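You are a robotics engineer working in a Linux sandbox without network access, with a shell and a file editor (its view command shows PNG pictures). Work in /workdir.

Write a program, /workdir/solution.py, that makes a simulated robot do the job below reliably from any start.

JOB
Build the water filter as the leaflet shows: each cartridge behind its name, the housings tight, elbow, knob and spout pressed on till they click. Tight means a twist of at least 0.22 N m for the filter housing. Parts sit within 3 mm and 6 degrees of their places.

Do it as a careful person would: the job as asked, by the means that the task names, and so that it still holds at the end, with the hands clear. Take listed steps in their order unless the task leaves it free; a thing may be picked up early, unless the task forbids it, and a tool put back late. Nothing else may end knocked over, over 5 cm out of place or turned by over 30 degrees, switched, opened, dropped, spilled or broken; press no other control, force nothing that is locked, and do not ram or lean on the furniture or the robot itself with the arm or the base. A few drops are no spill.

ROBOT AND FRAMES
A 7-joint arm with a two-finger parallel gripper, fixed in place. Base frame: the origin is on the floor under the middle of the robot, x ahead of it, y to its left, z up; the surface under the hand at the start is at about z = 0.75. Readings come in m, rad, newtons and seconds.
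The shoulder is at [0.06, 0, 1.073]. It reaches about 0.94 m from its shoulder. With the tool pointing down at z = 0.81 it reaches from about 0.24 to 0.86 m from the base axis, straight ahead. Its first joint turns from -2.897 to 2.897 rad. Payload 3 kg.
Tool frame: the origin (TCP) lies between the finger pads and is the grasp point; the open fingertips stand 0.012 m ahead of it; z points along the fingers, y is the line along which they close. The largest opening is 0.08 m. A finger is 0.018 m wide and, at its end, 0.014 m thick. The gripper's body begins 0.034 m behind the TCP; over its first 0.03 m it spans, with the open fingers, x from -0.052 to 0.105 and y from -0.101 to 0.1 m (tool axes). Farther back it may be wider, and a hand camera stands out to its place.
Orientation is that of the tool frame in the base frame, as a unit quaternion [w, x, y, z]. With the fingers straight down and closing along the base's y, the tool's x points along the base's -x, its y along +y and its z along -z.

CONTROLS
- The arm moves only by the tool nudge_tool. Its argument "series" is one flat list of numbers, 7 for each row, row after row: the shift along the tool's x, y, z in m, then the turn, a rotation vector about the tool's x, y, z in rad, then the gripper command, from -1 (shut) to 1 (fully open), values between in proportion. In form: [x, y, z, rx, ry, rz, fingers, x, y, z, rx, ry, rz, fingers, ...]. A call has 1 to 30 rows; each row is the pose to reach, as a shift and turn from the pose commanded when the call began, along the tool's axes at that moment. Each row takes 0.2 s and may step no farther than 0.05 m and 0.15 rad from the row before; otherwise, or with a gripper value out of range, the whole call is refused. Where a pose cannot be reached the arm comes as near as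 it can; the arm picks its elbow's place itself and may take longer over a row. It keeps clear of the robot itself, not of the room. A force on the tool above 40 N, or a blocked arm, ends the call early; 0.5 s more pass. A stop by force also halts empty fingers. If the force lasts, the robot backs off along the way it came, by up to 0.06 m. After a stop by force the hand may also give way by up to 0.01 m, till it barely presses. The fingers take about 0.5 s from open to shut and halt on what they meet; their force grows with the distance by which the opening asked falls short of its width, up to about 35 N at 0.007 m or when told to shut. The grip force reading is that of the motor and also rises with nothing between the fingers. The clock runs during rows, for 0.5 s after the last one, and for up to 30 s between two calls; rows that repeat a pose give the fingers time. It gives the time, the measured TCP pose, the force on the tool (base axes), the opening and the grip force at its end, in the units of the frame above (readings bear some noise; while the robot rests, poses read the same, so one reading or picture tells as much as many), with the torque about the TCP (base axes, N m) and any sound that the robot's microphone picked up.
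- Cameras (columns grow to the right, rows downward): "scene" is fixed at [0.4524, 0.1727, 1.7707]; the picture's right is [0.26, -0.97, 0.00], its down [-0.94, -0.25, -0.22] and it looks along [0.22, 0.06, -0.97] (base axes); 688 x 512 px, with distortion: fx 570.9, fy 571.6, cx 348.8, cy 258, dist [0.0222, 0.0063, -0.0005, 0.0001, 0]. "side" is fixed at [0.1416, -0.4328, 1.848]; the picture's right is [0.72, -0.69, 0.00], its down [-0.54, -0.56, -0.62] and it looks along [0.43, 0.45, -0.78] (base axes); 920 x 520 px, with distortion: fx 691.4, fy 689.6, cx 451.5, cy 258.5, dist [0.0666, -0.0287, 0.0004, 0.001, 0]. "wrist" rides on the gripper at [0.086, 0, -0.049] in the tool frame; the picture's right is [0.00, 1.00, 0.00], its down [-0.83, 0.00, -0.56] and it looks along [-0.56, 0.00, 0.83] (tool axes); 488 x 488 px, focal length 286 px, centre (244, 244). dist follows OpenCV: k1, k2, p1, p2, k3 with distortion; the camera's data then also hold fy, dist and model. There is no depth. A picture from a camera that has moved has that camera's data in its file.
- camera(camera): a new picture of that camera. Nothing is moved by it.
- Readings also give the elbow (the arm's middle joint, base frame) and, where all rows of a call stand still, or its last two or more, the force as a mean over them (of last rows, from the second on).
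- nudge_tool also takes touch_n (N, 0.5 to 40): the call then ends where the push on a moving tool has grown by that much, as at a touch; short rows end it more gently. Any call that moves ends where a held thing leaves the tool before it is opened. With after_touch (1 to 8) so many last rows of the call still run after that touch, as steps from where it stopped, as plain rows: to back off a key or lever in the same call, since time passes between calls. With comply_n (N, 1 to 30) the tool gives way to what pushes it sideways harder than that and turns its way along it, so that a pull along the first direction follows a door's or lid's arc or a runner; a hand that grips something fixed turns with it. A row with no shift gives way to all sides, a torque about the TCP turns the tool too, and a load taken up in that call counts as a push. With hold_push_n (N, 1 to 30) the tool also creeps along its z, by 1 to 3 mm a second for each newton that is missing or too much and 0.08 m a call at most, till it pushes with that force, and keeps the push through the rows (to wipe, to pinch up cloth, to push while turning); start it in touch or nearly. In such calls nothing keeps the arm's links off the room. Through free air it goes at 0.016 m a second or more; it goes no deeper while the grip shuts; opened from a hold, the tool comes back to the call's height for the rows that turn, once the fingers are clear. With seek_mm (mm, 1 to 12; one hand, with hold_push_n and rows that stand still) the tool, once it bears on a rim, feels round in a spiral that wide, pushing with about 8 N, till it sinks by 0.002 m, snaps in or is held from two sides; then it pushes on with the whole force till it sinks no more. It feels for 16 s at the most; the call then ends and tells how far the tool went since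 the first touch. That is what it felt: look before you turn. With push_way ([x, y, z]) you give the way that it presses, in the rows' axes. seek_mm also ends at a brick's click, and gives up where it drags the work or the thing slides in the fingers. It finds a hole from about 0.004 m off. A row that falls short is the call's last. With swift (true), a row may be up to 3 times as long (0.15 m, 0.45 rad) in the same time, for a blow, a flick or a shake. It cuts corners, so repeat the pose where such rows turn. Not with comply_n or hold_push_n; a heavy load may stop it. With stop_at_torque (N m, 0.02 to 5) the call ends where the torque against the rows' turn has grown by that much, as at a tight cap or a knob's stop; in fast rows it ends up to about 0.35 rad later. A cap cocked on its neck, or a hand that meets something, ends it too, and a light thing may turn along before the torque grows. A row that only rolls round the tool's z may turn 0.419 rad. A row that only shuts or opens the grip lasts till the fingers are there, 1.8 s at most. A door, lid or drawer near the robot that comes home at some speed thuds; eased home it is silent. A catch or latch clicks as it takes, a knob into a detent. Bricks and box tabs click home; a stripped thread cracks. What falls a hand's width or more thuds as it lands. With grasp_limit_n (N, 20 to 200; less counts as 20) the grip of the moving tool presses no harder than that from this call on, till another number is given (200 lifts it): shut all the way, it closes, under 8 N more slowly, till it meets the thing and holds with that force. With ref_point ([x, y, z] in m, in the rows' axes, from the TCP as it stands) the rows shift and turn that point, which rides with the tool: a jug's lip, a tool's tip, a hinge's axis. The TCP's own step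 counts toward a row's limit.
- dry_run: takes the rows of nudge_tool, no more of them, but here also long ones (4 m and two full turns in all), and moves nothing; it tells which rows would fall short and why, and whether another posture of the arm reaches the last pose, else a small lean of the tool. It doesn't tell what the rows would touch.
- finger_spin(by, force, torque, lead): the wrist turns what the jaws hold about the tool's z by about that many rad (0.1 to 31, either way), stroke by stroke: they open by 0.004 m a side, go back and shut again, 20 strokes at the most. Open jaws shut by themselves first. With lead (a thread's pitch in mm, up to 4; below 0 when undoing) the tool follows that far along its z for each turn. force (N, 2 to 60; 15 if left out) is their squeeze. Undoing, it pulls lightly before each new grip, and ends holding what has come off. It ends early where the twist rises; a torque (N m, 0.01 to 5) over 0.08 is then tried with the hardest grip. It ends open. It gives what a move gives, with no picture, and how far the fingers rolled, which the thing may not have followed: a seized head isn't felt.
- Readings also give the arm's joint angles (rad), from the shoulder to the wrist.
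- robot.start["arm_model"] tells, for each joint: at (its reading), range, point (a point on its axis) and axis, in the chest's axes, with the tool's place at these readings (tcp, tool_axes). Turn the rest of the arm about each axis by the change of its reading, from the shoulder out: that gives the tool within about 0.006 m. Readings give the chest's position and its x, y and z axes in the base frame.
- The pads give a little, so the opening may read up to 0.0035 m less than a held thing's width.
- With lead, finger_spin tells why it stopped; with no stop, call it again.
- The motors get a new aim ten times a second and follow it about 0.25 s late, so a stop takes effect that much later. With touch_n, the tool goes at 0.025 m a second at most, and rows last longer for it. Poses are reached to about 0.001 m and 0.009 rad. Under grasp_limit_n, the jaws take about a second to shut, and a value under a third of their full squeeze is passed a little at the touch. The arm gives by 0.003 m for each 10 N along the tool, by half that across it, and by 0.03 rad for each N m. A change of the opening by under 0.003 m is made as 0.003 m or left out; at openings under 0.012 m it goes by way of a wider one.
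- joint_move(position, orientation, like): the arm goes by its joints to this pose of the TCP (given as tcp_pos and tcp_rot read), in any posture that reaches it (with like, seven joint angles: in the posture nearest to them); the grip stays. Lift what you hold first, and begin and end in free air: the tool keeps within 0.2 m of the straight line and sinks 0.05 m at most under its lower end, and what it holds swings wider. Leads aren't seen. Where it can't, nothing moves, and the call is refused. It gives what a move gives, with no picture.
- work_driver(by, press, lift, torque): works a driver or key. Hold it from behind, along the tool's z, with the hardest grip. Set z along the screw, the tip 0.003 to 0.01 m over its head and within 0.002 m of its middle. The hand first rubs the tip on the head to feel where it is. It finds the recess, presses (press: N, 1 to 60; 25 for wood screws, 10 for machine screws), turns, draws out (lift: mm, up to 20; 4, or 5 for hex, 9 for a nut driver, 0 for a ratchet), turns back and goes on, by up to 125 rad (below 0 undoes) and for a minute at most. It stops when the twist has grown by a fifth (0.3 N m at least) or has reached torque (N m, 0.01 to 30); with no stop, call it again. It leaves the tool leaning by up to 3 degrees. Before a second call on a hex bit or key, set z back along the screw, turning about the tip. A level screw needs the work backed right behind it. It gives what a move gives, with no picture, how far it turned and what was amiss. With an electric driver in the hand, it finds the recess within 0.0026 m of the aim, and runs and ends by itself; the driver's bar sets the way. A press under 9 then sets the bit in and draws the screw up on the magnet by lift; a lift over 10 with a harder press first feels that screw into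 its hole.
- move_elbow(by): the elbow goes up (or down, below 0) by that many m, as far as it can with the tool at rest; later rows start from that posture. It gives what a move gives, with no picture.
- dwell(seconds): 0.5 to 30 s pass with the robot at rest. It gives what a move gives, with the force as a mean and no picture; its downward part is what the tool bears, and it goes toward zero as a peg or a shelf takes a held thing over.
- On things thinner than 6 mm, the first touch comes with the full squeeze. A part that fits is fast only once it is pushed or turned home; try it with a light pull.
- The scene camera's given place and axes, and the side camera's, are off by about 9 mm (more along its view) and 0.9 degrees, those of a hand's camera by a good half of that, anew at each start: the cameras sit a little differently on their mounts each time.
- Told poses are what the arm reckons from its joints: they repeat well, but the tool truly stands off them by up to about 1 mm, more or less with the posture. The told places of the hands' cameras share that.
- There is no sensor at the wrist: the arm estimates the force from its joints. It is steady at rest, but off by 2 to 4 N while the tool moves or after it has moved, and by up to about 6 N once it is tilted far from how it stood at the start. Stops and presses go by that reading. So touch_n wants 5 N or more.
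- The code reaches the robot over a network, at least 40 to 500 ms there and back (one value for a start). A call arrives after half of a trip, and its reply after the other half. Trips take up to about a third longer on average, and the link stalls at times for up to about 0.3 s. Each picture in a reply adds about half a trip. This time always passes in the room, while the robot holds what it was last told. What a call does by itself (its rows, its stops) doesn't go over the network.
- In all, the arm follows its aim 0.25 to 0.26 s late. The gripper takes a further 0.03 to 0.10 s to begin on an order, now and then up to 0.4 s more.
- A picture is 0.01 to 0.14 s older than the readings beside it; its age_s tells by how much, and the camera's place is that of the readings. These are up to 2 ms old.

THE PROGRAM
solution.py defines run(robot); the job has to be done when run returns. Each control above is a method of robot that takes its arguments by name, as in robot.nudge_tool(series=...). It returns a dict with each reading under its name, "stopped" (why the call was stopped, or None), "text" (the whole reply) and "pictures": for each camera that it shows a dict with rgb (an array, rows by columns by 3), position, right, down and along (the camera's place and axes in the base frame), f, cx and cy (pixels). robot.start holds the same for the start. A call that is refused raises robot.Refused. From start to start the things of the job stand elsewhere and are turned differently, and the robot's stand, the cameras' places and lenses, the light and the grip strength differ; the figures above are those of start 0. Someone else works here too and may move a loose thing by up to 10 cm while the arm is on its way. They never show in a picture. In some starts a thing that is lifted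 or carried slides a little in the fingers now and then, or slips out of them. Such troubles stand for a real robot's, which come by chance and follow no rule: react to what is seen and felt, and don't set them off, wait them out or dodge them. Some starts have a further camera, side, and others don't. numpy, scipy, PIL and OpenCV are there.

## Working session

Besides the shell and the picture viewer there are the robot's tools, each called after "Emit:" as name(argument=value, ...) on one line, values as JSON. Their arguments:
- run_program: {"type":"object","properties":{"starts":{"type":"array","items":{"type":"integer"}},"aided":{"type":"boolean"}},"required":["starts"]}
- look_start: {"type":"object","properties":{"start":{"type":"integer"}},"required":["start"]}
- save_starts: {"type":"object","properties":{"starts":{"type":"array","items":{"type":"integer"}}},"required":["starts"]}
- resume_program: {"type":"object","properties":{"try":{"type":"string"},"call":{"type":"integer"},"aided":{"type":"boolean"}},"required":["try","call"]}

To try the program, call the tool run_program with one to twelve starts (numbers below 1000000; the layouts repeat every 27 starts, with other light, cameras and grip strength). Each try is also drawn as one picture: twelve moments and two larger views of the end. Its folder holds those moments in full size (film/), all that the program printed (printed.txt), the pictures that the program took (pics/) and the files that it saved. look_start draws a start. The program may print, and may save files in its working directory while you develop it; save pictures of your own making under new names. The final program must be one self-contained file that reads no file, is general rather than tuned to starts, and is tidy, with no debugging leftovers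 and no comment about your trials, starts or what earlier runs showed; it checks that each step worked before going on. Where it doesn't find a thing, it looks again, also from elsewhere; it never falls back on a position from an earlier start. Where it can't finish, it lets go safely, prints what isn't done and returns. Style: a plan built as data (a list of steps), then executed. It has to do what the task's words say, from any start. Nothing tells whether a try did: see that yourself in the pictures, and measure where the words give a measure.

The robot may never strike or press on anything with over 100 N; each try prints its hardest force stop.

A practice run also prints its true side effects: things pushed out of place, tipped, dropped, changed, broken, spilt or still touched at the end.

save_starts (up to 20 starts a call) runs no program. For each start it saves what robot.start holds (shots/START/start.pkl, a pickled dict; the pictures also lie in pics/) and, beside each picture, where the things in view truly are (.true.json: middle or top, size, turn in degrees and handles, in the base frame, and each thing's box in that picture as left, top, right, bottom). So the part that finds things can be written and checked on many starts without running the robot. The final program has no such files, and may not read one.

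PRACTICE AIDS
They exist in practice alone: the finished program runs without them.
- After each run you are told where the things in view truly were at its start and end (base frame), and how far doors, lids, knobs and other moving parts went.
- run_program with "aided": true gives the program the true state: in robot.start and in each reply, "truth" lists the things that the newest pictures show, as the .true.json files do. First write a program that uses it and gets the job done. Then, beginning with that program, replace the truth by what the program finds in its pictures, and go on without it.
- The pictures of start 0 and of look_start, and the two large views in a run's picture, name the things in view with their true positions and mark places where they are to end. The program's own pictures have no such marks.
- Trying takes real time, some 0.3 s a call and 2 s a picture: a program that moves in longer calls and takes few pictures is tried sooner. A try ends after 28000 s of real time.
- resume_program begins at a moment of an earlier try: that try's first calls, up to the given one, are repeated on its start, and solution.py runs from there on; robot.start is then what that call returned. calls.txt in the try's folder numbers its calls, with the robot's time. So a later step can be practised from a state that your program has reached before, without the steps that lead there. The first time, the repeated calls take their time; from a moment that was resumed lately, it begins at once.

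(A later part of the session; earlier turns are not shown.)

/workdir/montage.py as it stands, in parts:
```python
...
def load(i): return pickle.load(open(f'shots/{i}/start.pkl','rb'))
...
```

View /workdir/viz/sc0.png

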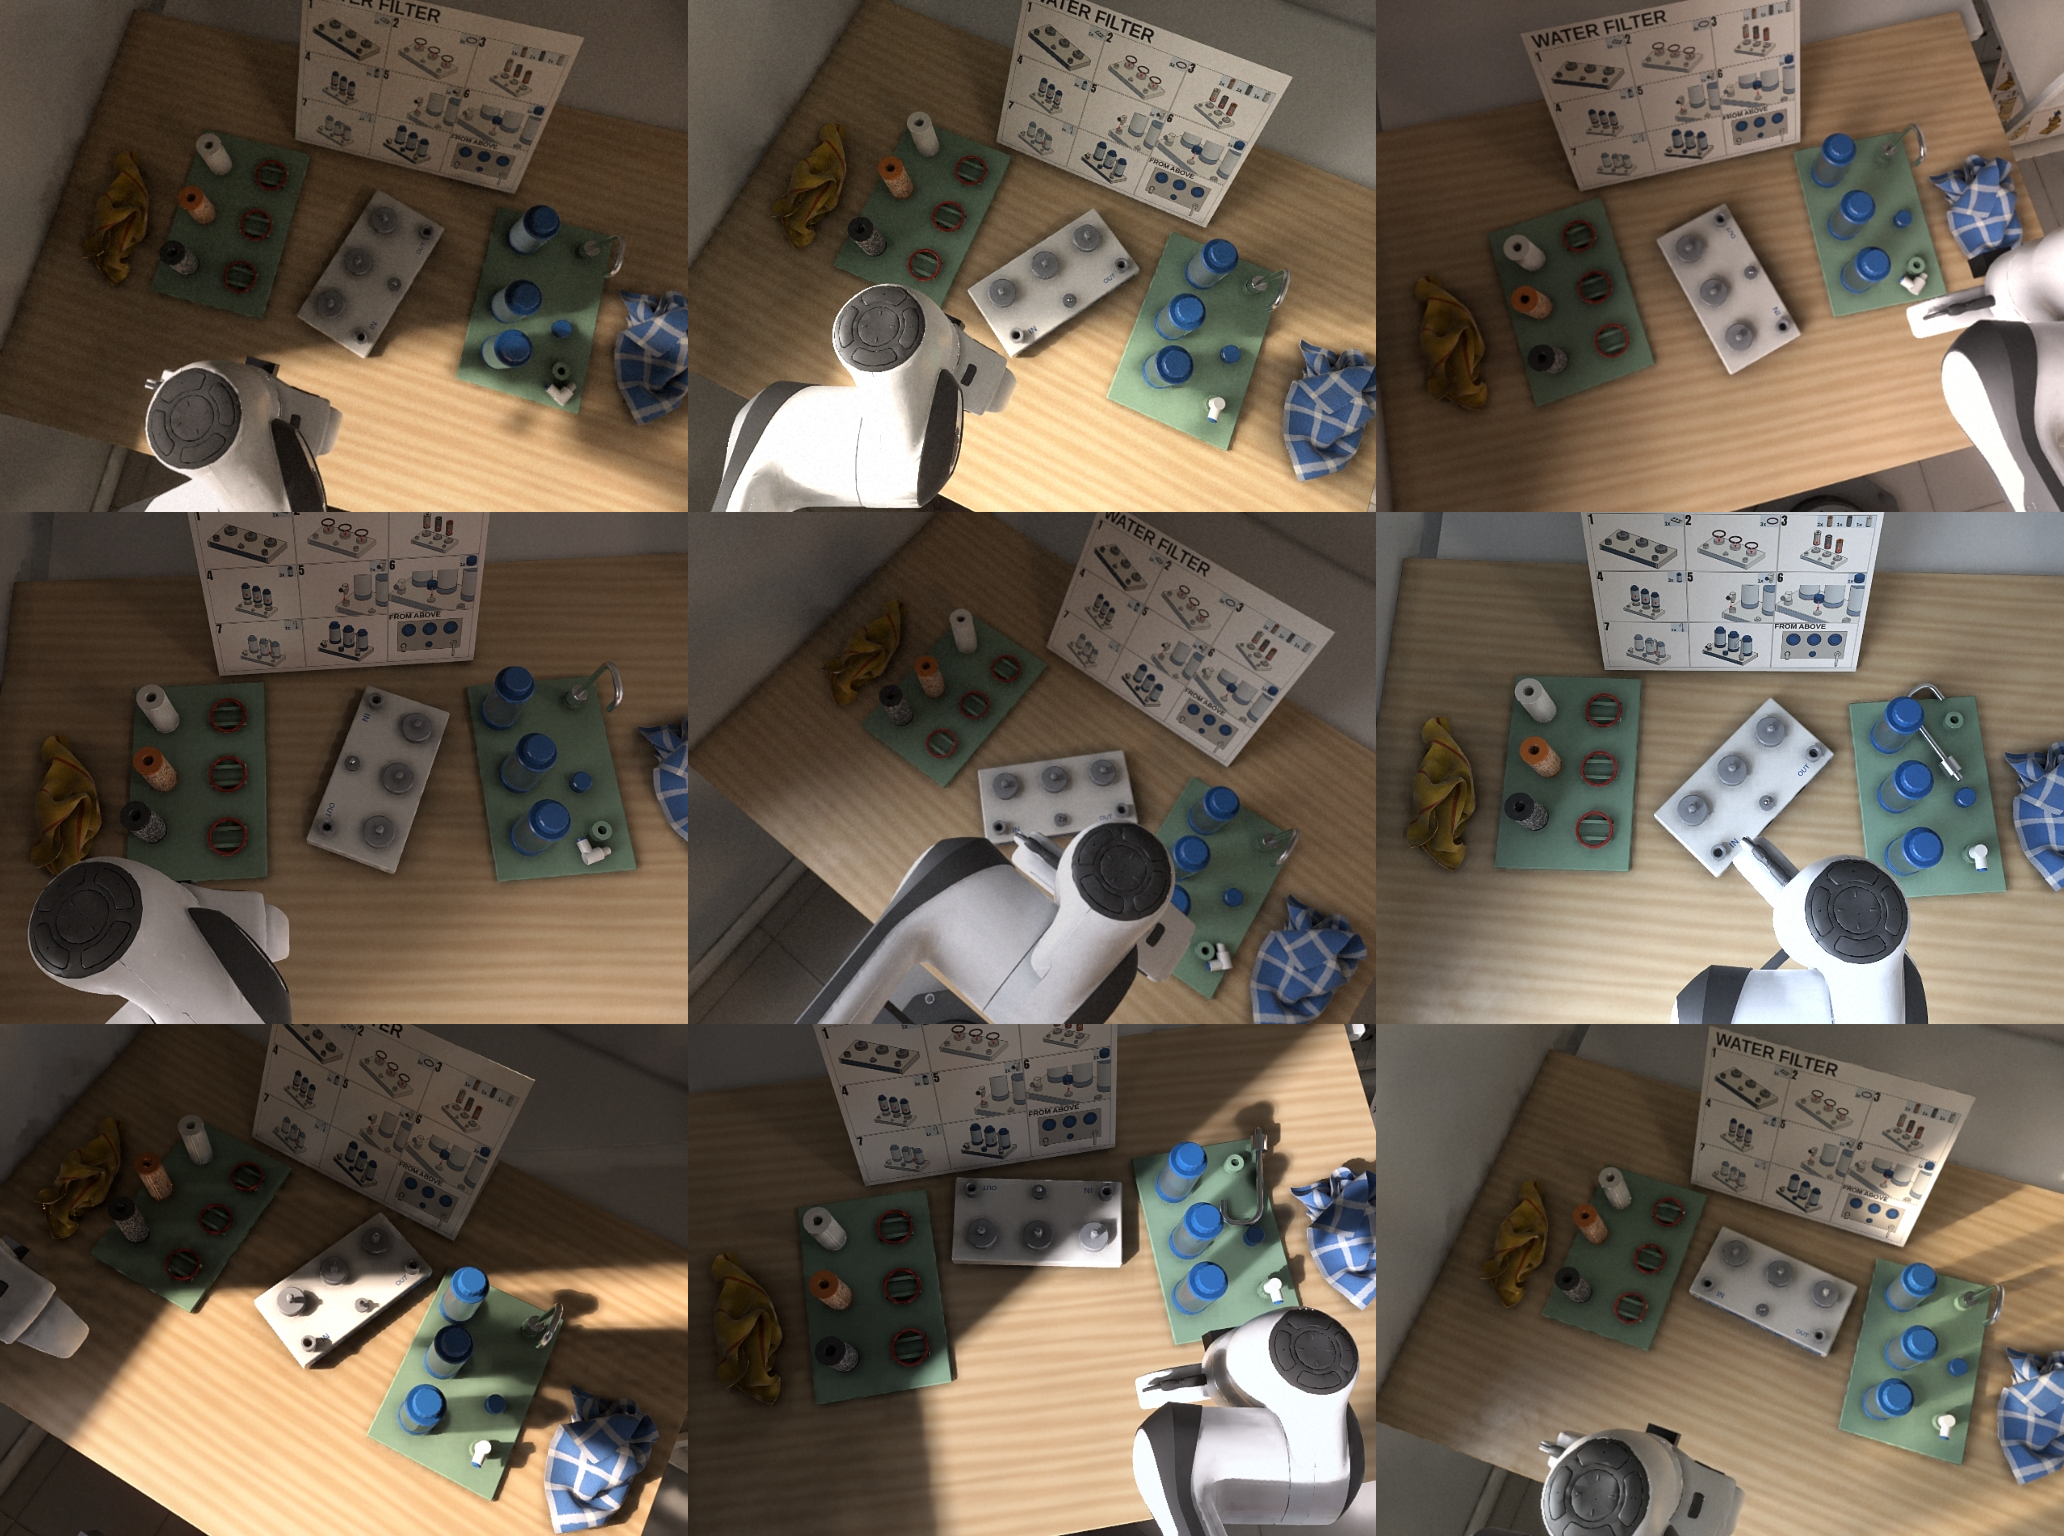

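View /workdir/viz/sc1.png

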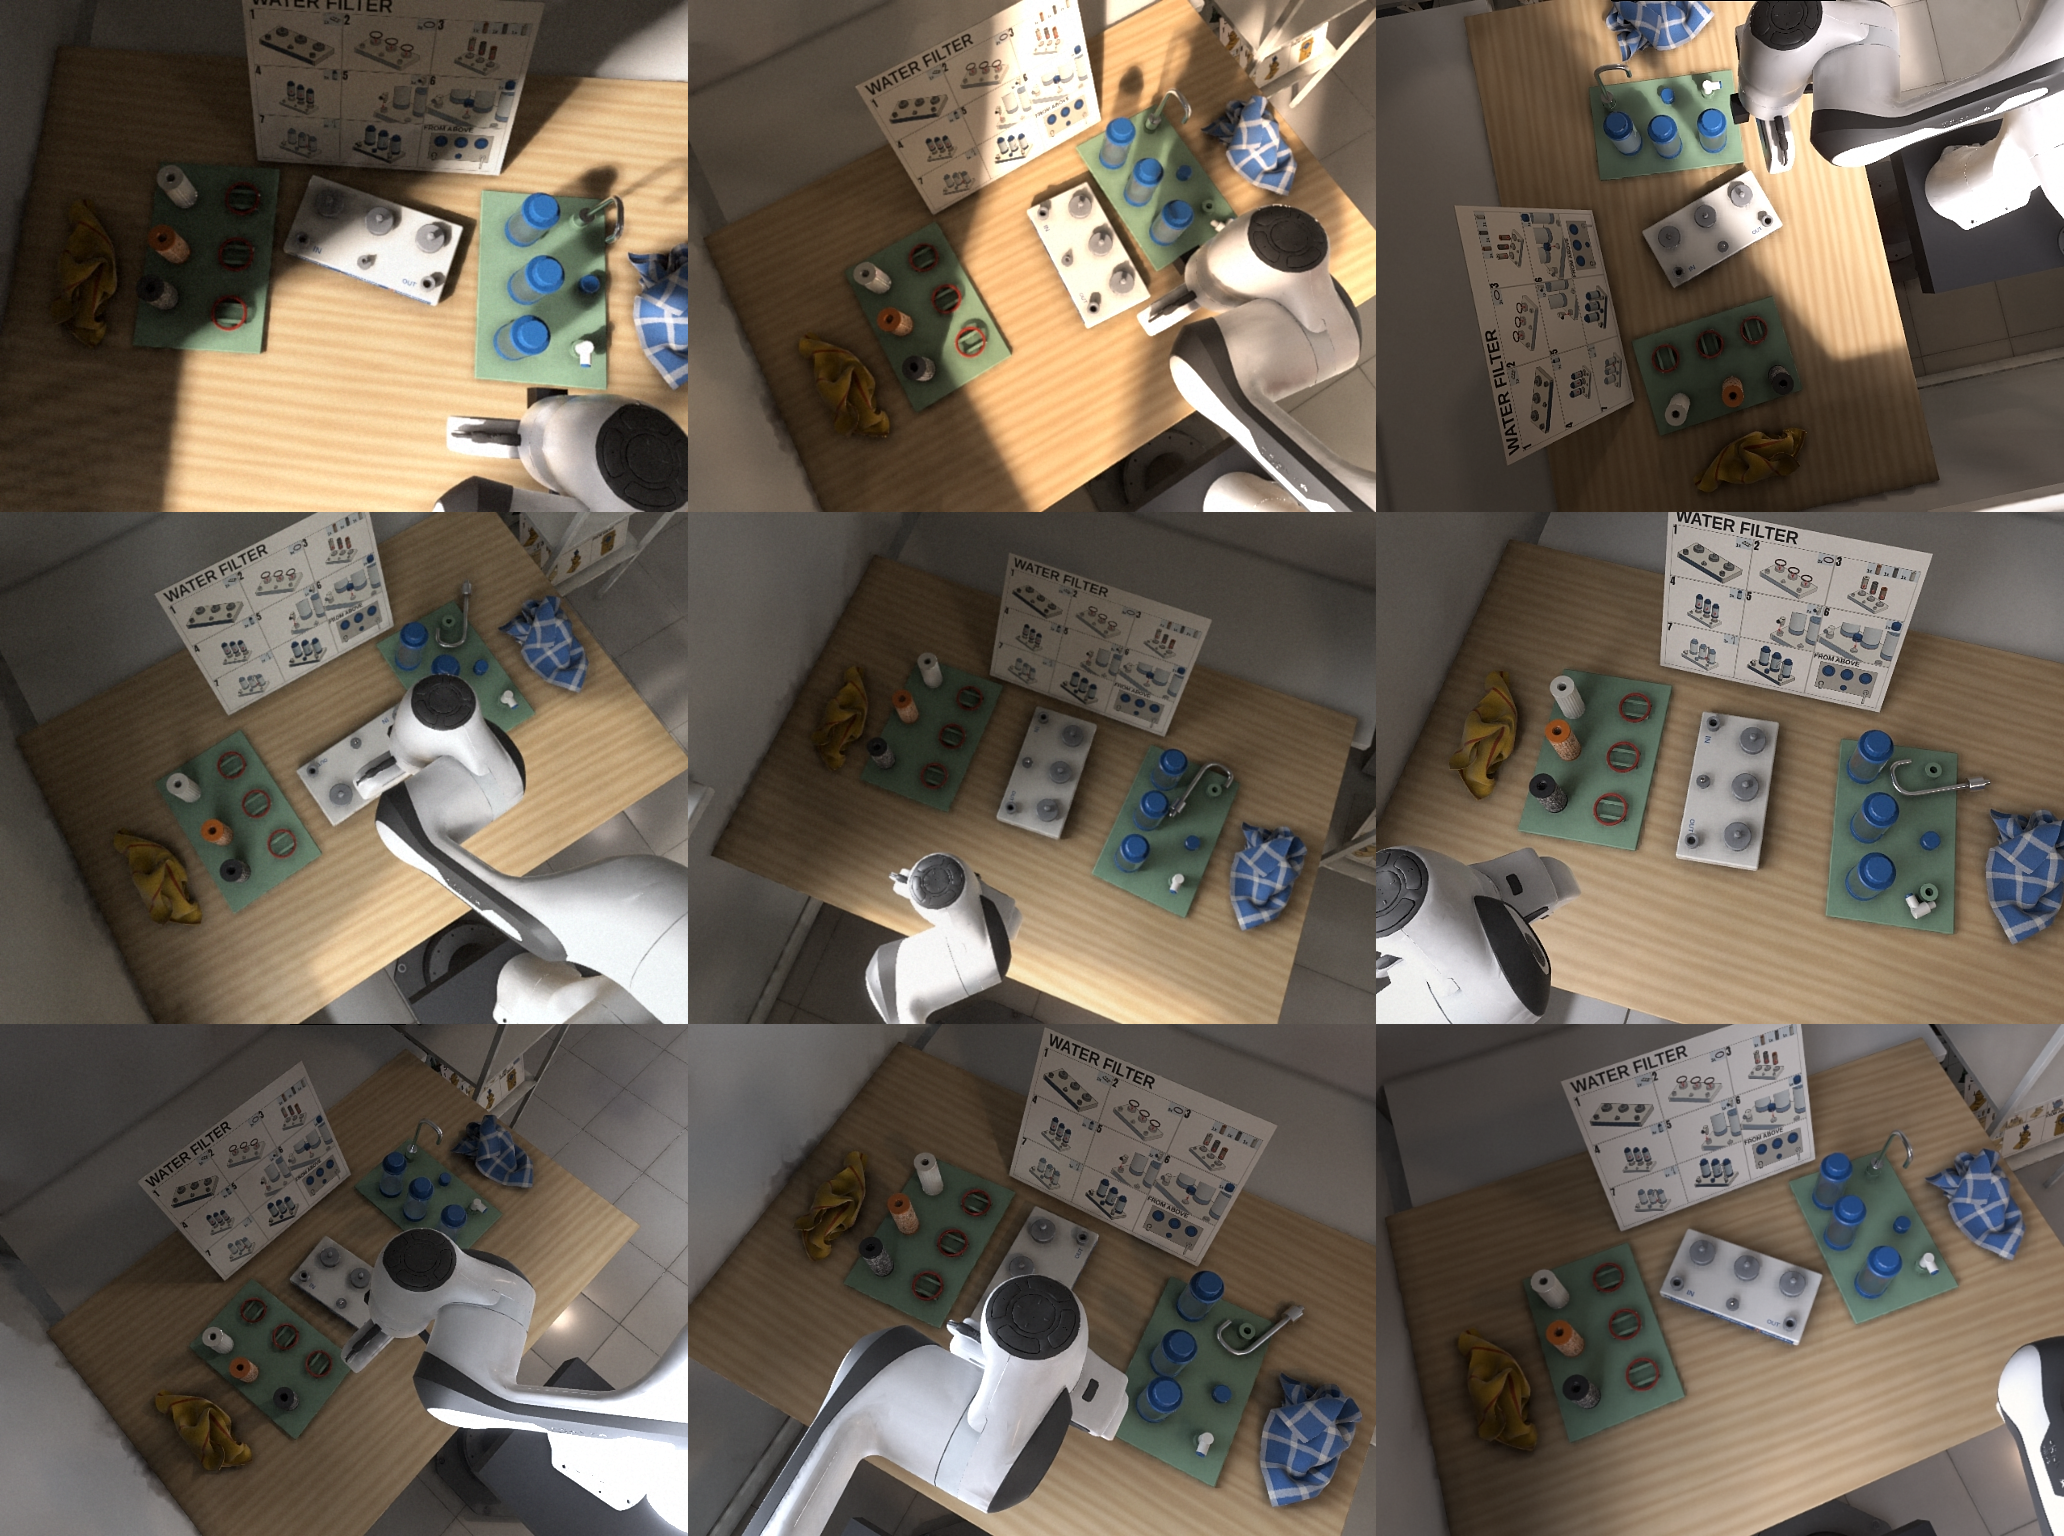

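View /workdir/viz/sc2.png

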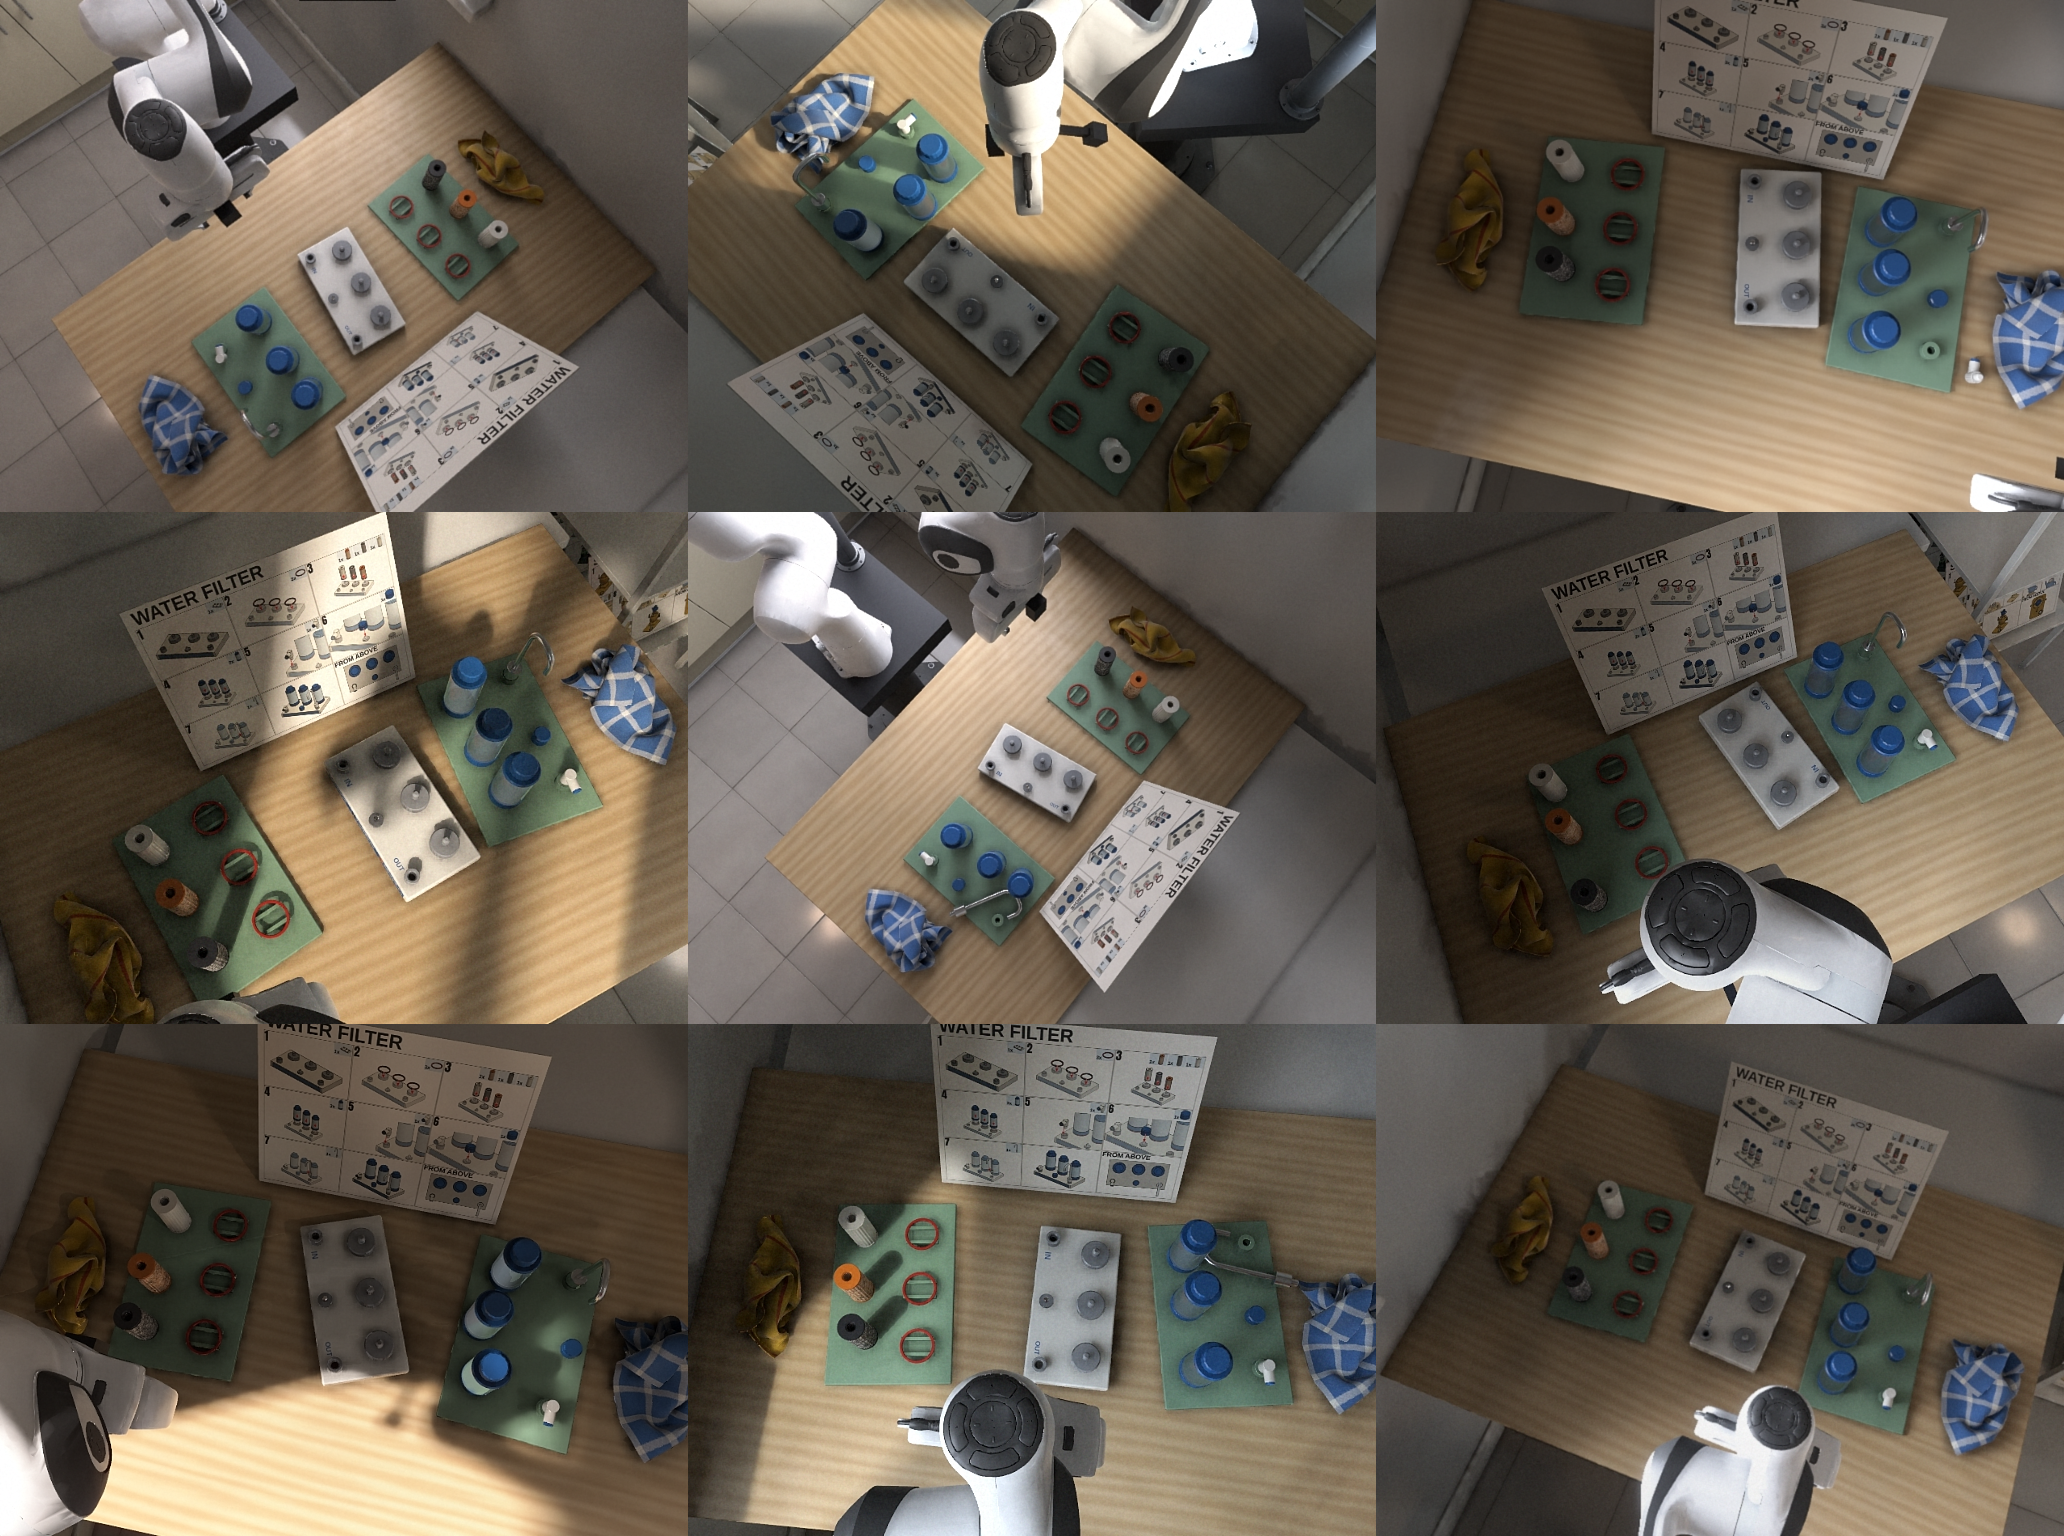

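```bash
cd /workdir; cat > tr.py <<'E'
import json,glob,numpy as np
def truth(i):
    d={}
    for f in sorted(glob.glob(f'shots/{i}/pics/*.true.json')):
        for t in json.load(open(f))['things']:
            d[(t['name'],tuple(t['centre']))]=t
    return list(d.values())
if __name__=='__main__':
  for i in range(40):
    T=truth(i)
    s=f'{i:2d} '
    for n in ['filter base','inlet elbow','filter spout','valve knob']:
        for t in T:
            if t['name']==n: s+=f"|{n.split()[1]} {t['centre'][0]:.2f},{t['centre'][1]:.2f},{t['centre'][2]:.3f} y{t['yaw']:.0f} t{t['tilt']} "
    R=[np.hypot(*t['centre'][:2]) for t in T]
    print(s,len(T),f'r {min(R):.2f}-{max(R):.2f}')
  print({(t['name'],tuple(t['size'])) for i in range(40) for t in truth(i)})
  print({(t['name'],t['tilt']) for i in range(40) for t in truth(i)})
E
python3 tr.py
```

```text
 0 |base 0.64,0.20,0.779 y-17 t0 |elbow 0.53,-0.15,0.767 y-119 t90 |spout 0.74,-0.15,0.844 y-92 t3 |knob 0.63,-0.14,0.768 y-79 t0  13 r 0.55-0.93
 1 |base 0.64,0.10,0.779 y-32 t0 |elbow 0.55,-0.23,0.780 y-89 t0 |spout 0.74,-0.22,0.844 y-89 t3 |knob 0.65,-0.22,0.768 y91 t0  14 r 0.59-0.89
 2 |base 0.66,0.14,0.779 y15 t0 |elbow 0.59,-0.18,0.767 y-140 t90 |spout 0.80,-0.20,0.844 y-93 t3 |knob 0.70,-0.20,0.768 y87 t0  15 r 0.62-0.92
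 3 |base 0.66,0.09,0.779 y157 t0 |elbow 0.53,-0.22,0.767 y-163 t90 |spout 0.74,-0.23,0.844 y-88 t3 |knob 0.63,-0.22,0.768 y-127 t0  15 r 0.57-0.88
 4 |base 0.62,0.14,0.779 y-44 t0 |elbow 0.56,-0.23,0.767 y-43 t90 |spout 0.74,-0.20,0.844 y-87 t3 |knob 0.66,-0.20,0.768 y-149 t0  14 r 0.58-0.90
 5 |base 0.47,0.53,0.779 y3 t0 |elbow 0.65,0.20,0.780 y-40 t0 |spout 0.77,0.38,0.767 y-130 t94 |knob 0.71,0.28,0.768 y140 t0  14 r 0.64-0.90
 6 |base 0.68,0.07,0.779 y-22 t0 |elbow 0.55,-0.24,0.780 y-87 t0 |spout 0.74,-0.23,0.844 y-87 t3 |knob 0.63,-0.23,0.768 y-63 t0  14 r 0.57-0.88
 7 |base 0.78,0.04,0.779 y79 t0 |elbow 0.60,-0.30,0.780 y-89 t0 |spout 0.80,-0.30,0.768 y-10 t94 |knob 0.70,-0.29,0.768 y91 t0  14 r 0.64-0.89
 8 |base 0.74,0.04,0.779 y-97 t0 |elbow 0.60,-0.30,0.780 y-87 t0 |spout 0.80,-0.29,0.844 y-88 t3 |knob 0.71,-0.30,0.768 y-167 t0  13 r 0.64-0.90
 9 |base 0.72,0.15,0.779 y-106 t0 |elbow 0.55,-0.19,0.780 y-91 t0 |spout 0.74,-0.20,0.844 y-91 t3 |knob 0.66,-0.21,0.768 y26 t0  14 r 0.57-0.91
10 |base 0.61,-0.01,0.779 y176 t0 |elbow 0.52,-0.29,0.767 y-68 t90 |spout 0.75,-0.28,0.844 y-91 t3 |knob 0.66,-0.28,0.768 y89 t0  14 r 0.60-0.86
11 |base 0.61,-0.02,0.779 y-162 t0 |elbow 0.55,-0.32,0.780 y-95 t0 |spout 0.74,-0.34,0.844 y-95 t3 |knob 0.64,-0.33,0.768 y85 t0  14 r 0.60-0.82
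12 |base 0.61,0.04,0.779 y93 t0 |elbow 0.56,-0.29,0.780 y-90 t0 |spout 0.80,-0.31,0.763 y-50 t90 |knob 0.66,-0.29,0.768 y90 t0  15 r 0.61-0.86
13 |base 0.73,0.10,0.779 y-177 t0 |elbow 0.59,-0.23,0.780 y-94 t0 |spout 0.80,-0.23,0.768 y176 t94 |knob 0.69,-0.24,0.768 y86 t0  13 r 0.62-0.94
14 |base 0.61,-0.30,0.779 y141 t0 |elbow 0.28,-0.47,0.767 y174 t90 |spout 0.45,-0.63,0.763 y-87 t90 |knob 0.36,-0.55,0.768 y52 t0  13 r 0.54-0.90
15 |base 0.63,0.13,0.779 y-170 t0 |elbow 0.56,-0.24,0.780 y-90 t0 |spout 0.75,-0.23,0.844 y-90 t3 |knob 0.67,-0.25,0.768 y-97 t0  14 r 0.58-0.85
16 |base 0.67,0.14,0.779 y1 t0 |elbow 0.54,-0.25,0.780 y-89 t0 |spout 0.79,-0.26,0.763 y-23 t90 |knob 0.64,-0.25,0.768 y91 t0  13 r 0.58-0.87
17 |base 0.65,0.00,0.779 y-133 t0 |elbow 0.55,-0.33,0.780 y-91 t0 |spout 0.74,-0.33,0.844 y-92 t3 |knob 0.65,-0.33,0.768 y89 t0  13 r 0.60-0.82
18 |base 0.68,-0.01,0.779 y-8 t0 |elbow 0.62,-0.33,0.780 y-116 t3 |spout 0.79,-0.33,0.844 y-90 t3 |knob 0.71,-0.33,0.768 y-2 t0  14 r 0.64-0.86
19 |base 0.50,0.55,0.779 y-44 t0 |elbow 0.63,0.20,0.780 y-48 t0 |spout 0.77,0.33,0.844 y-48 t3 |knob 0.71,0.27,0.768 y8 t0  14 r 0.63-0.87
20 |base 0.69,0.10,0.779 y-171 t0 |elbow 0.55,-0.26,0.770 y-92 t180 |spout 0.75,-0.18,0.844 y-91 t3 |knob 0.66,-0.18,0.768 y89 t0  15 r 0.57-0.89
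21 |base 0.64,0.05,0.779 y-177 t0 |elbow 0.55,-0.22,0.780 y-97 t0 |spout 0.74,-0.24,0.844 y-97 t3 |knob 0.64,-0.23,0.768 y83 t0  15 r 0.59-0.87
22 |base 0.63,0.05,0.779 y11 t0 |elbow 0.56,-0.29,0.780 y-90 t0 |spout 0.76,-0.29,0.768 y-117 t94 |knob 0.66,-0.29,0.768 y90 t0  14 r 0.62-0.86
23 |base 0.68,0.04,0.779 y8 t0 |elbow 0.56,-0.24,0.780 y-90 t0 |spout 0.76,-0.24,0.844 y-90 t3 |knob 0.66,-0.24,0.768 y90 t0  13 r 0.59-0.89
24 |base 0.67,0.05,0.779 y-160 t0 |elbow 0.55,-0.28,0.780 y-95 t0 |spout 0.74,-0.30,0.844 y-95 t3 |knob 0.66,-0.31,0.768 y-85 t0  15 r 0.61-0.83
25 |base 0.69,0.00,0.779 y179 t0 |elbow 0.61,-0.32,0.780 y-82 t0 |spout 0.80,-0.29,0.768 y-99 t94 |knob 0.70,-0.30,0.768 y98 t0  13 r 0.64-0.87
26 |base 0.70,0.13,0.779 y177 t0 |elbow 0.60,-0.19,0.780 y-86 t0 |spout 0.80,-0.17,0.844 y-86 t3 |knob 0.70,-0.18,0.768 y94 t0  13 r 0.61-0.92
27 |base 0.64,0.20,0.779 y-17 t0 |elbow 0.53,-0.15,0.767 y-119 t90 |spout 0.74,-0.15,0.844 y-92 t3 |knob 0.63,-0.14,0.768 y-79 t0  13 r 0.55-0.93
28 |base 0.64,0.10,0.779 y-32 t0 |elbow 0.55,-0.23,0.780 y-89 t0 |spout 0.74,-0.22,0.844 y-89 t3 |knob 0.65,-0.22,0.768 y91 t0  14 r 0.59-0.89
29 |base 0.66,0.14,0.779 y15 t0 |elbow 0.59,-0.18,0.767 y-140 t90 |spout 0.80,-0.20,0.844 y-93 t3 |knob 0.70,-0.20,0.768 y87 t0  13 r 0.62-0.92
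30 |base 0.66,0.09,0.779 y157 t0 |elbow 0.53,-0.22,0.767 y-163 t90 |spout 0.74,-0.23,0.844 y-88 t3 |knob 0.63,-0.22,0.768 y-127 t0  15 r 0.57-0.88
31 |base 0.62,0.14,0.779 y-44 t0 |elbow 0.56,-0.23,0.767 y-43 t90 |spout 0.74,-0.20,0.844 y-87 t3 |knob 0.66,-0.20,0.768 y-149 t0  13 r 0.58-0.90
32 |base 0.47,0.53,0.779 y3 t0 |elbow 0.65,0.20,0.780 y-40 t0 |spout 0.77,0.38,0.767 y-130 t94 |knob 0.71,0.28,0.768 y140 t0  14 r 0.64-0.90
33 |base 0.68,0.07,0.779 y-22 t0 |elbow 0.55,-0.24,0.780 y-87 t0 |spout 0.74,-0.23,0.844 y-87 t3 |knob 0.63,-0.23,0.768 y-63 t0  14 r 0.57-0.88
34 |base 0.78,0.04,0.779 y79 t0 |elbow 0.60,-0.30,0.780 y-89 t0 |spout 0.80,-0.30,0.768 y-10 t94 |knob 0.70,-0.29,0.768 y91 t0  13 r 0.64-0.89
35 |base 0.74,0.04,0.779 y-97 t0 |elbow 0.60,-0.30,0.780 y-87 t0 |spout 0.80,-0.29,0.844 y-88 t3 |knob 0.71,-0.30,0.768 y-167 t0  14 r 0.64-0.90
36 |base 0.72,0.15,0.779 y-106 t0 |elbow 0.55,-0.19,0.780 y-91 t0 |spout 0.74,-0.20,0.844 y-91 t3 |knob 0.66,-0.21,0.768 y26 t0  15 r 0.57-0.91
37 |base 0.61,-0.01,0.779 y176 t0 |elbow 0.52,-0.29,0.767 y-68 t90 |spout 0.75,-0.28,0.844 y-91 t3 |knob 0.66,-0.28,0.768 y89 t0  14 r 0.60-0.86
38 |base 0.61,-0.02,0.779 y-162 t0 |elbow 0.55,-0.32,0.780 y-95 t0 |spout 0.74,-0.34,0.844 y-95 t3 |knob 0.64,-0.33,0.768 y85 t0  15 r 0.60-0.82
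39 |base 0.61,0.04,0.779 y93 t0 |elbow 0.56,-0.29,0.780 y-90 t0 |spout 0.80,-0.31,0.763 y-50 t90 |knob 0.66,-0.29,0.768 y90 t0  15 r 0.61-0.86Traceback (most recent call last):
  File "/workdir/tr.py", line 17, in <module>
    print({(t['name'],tuple(t['size'])) for i in range(40) for t in truth(i)})
                            ~^^^^^^^^
KeyError: 'size'
```

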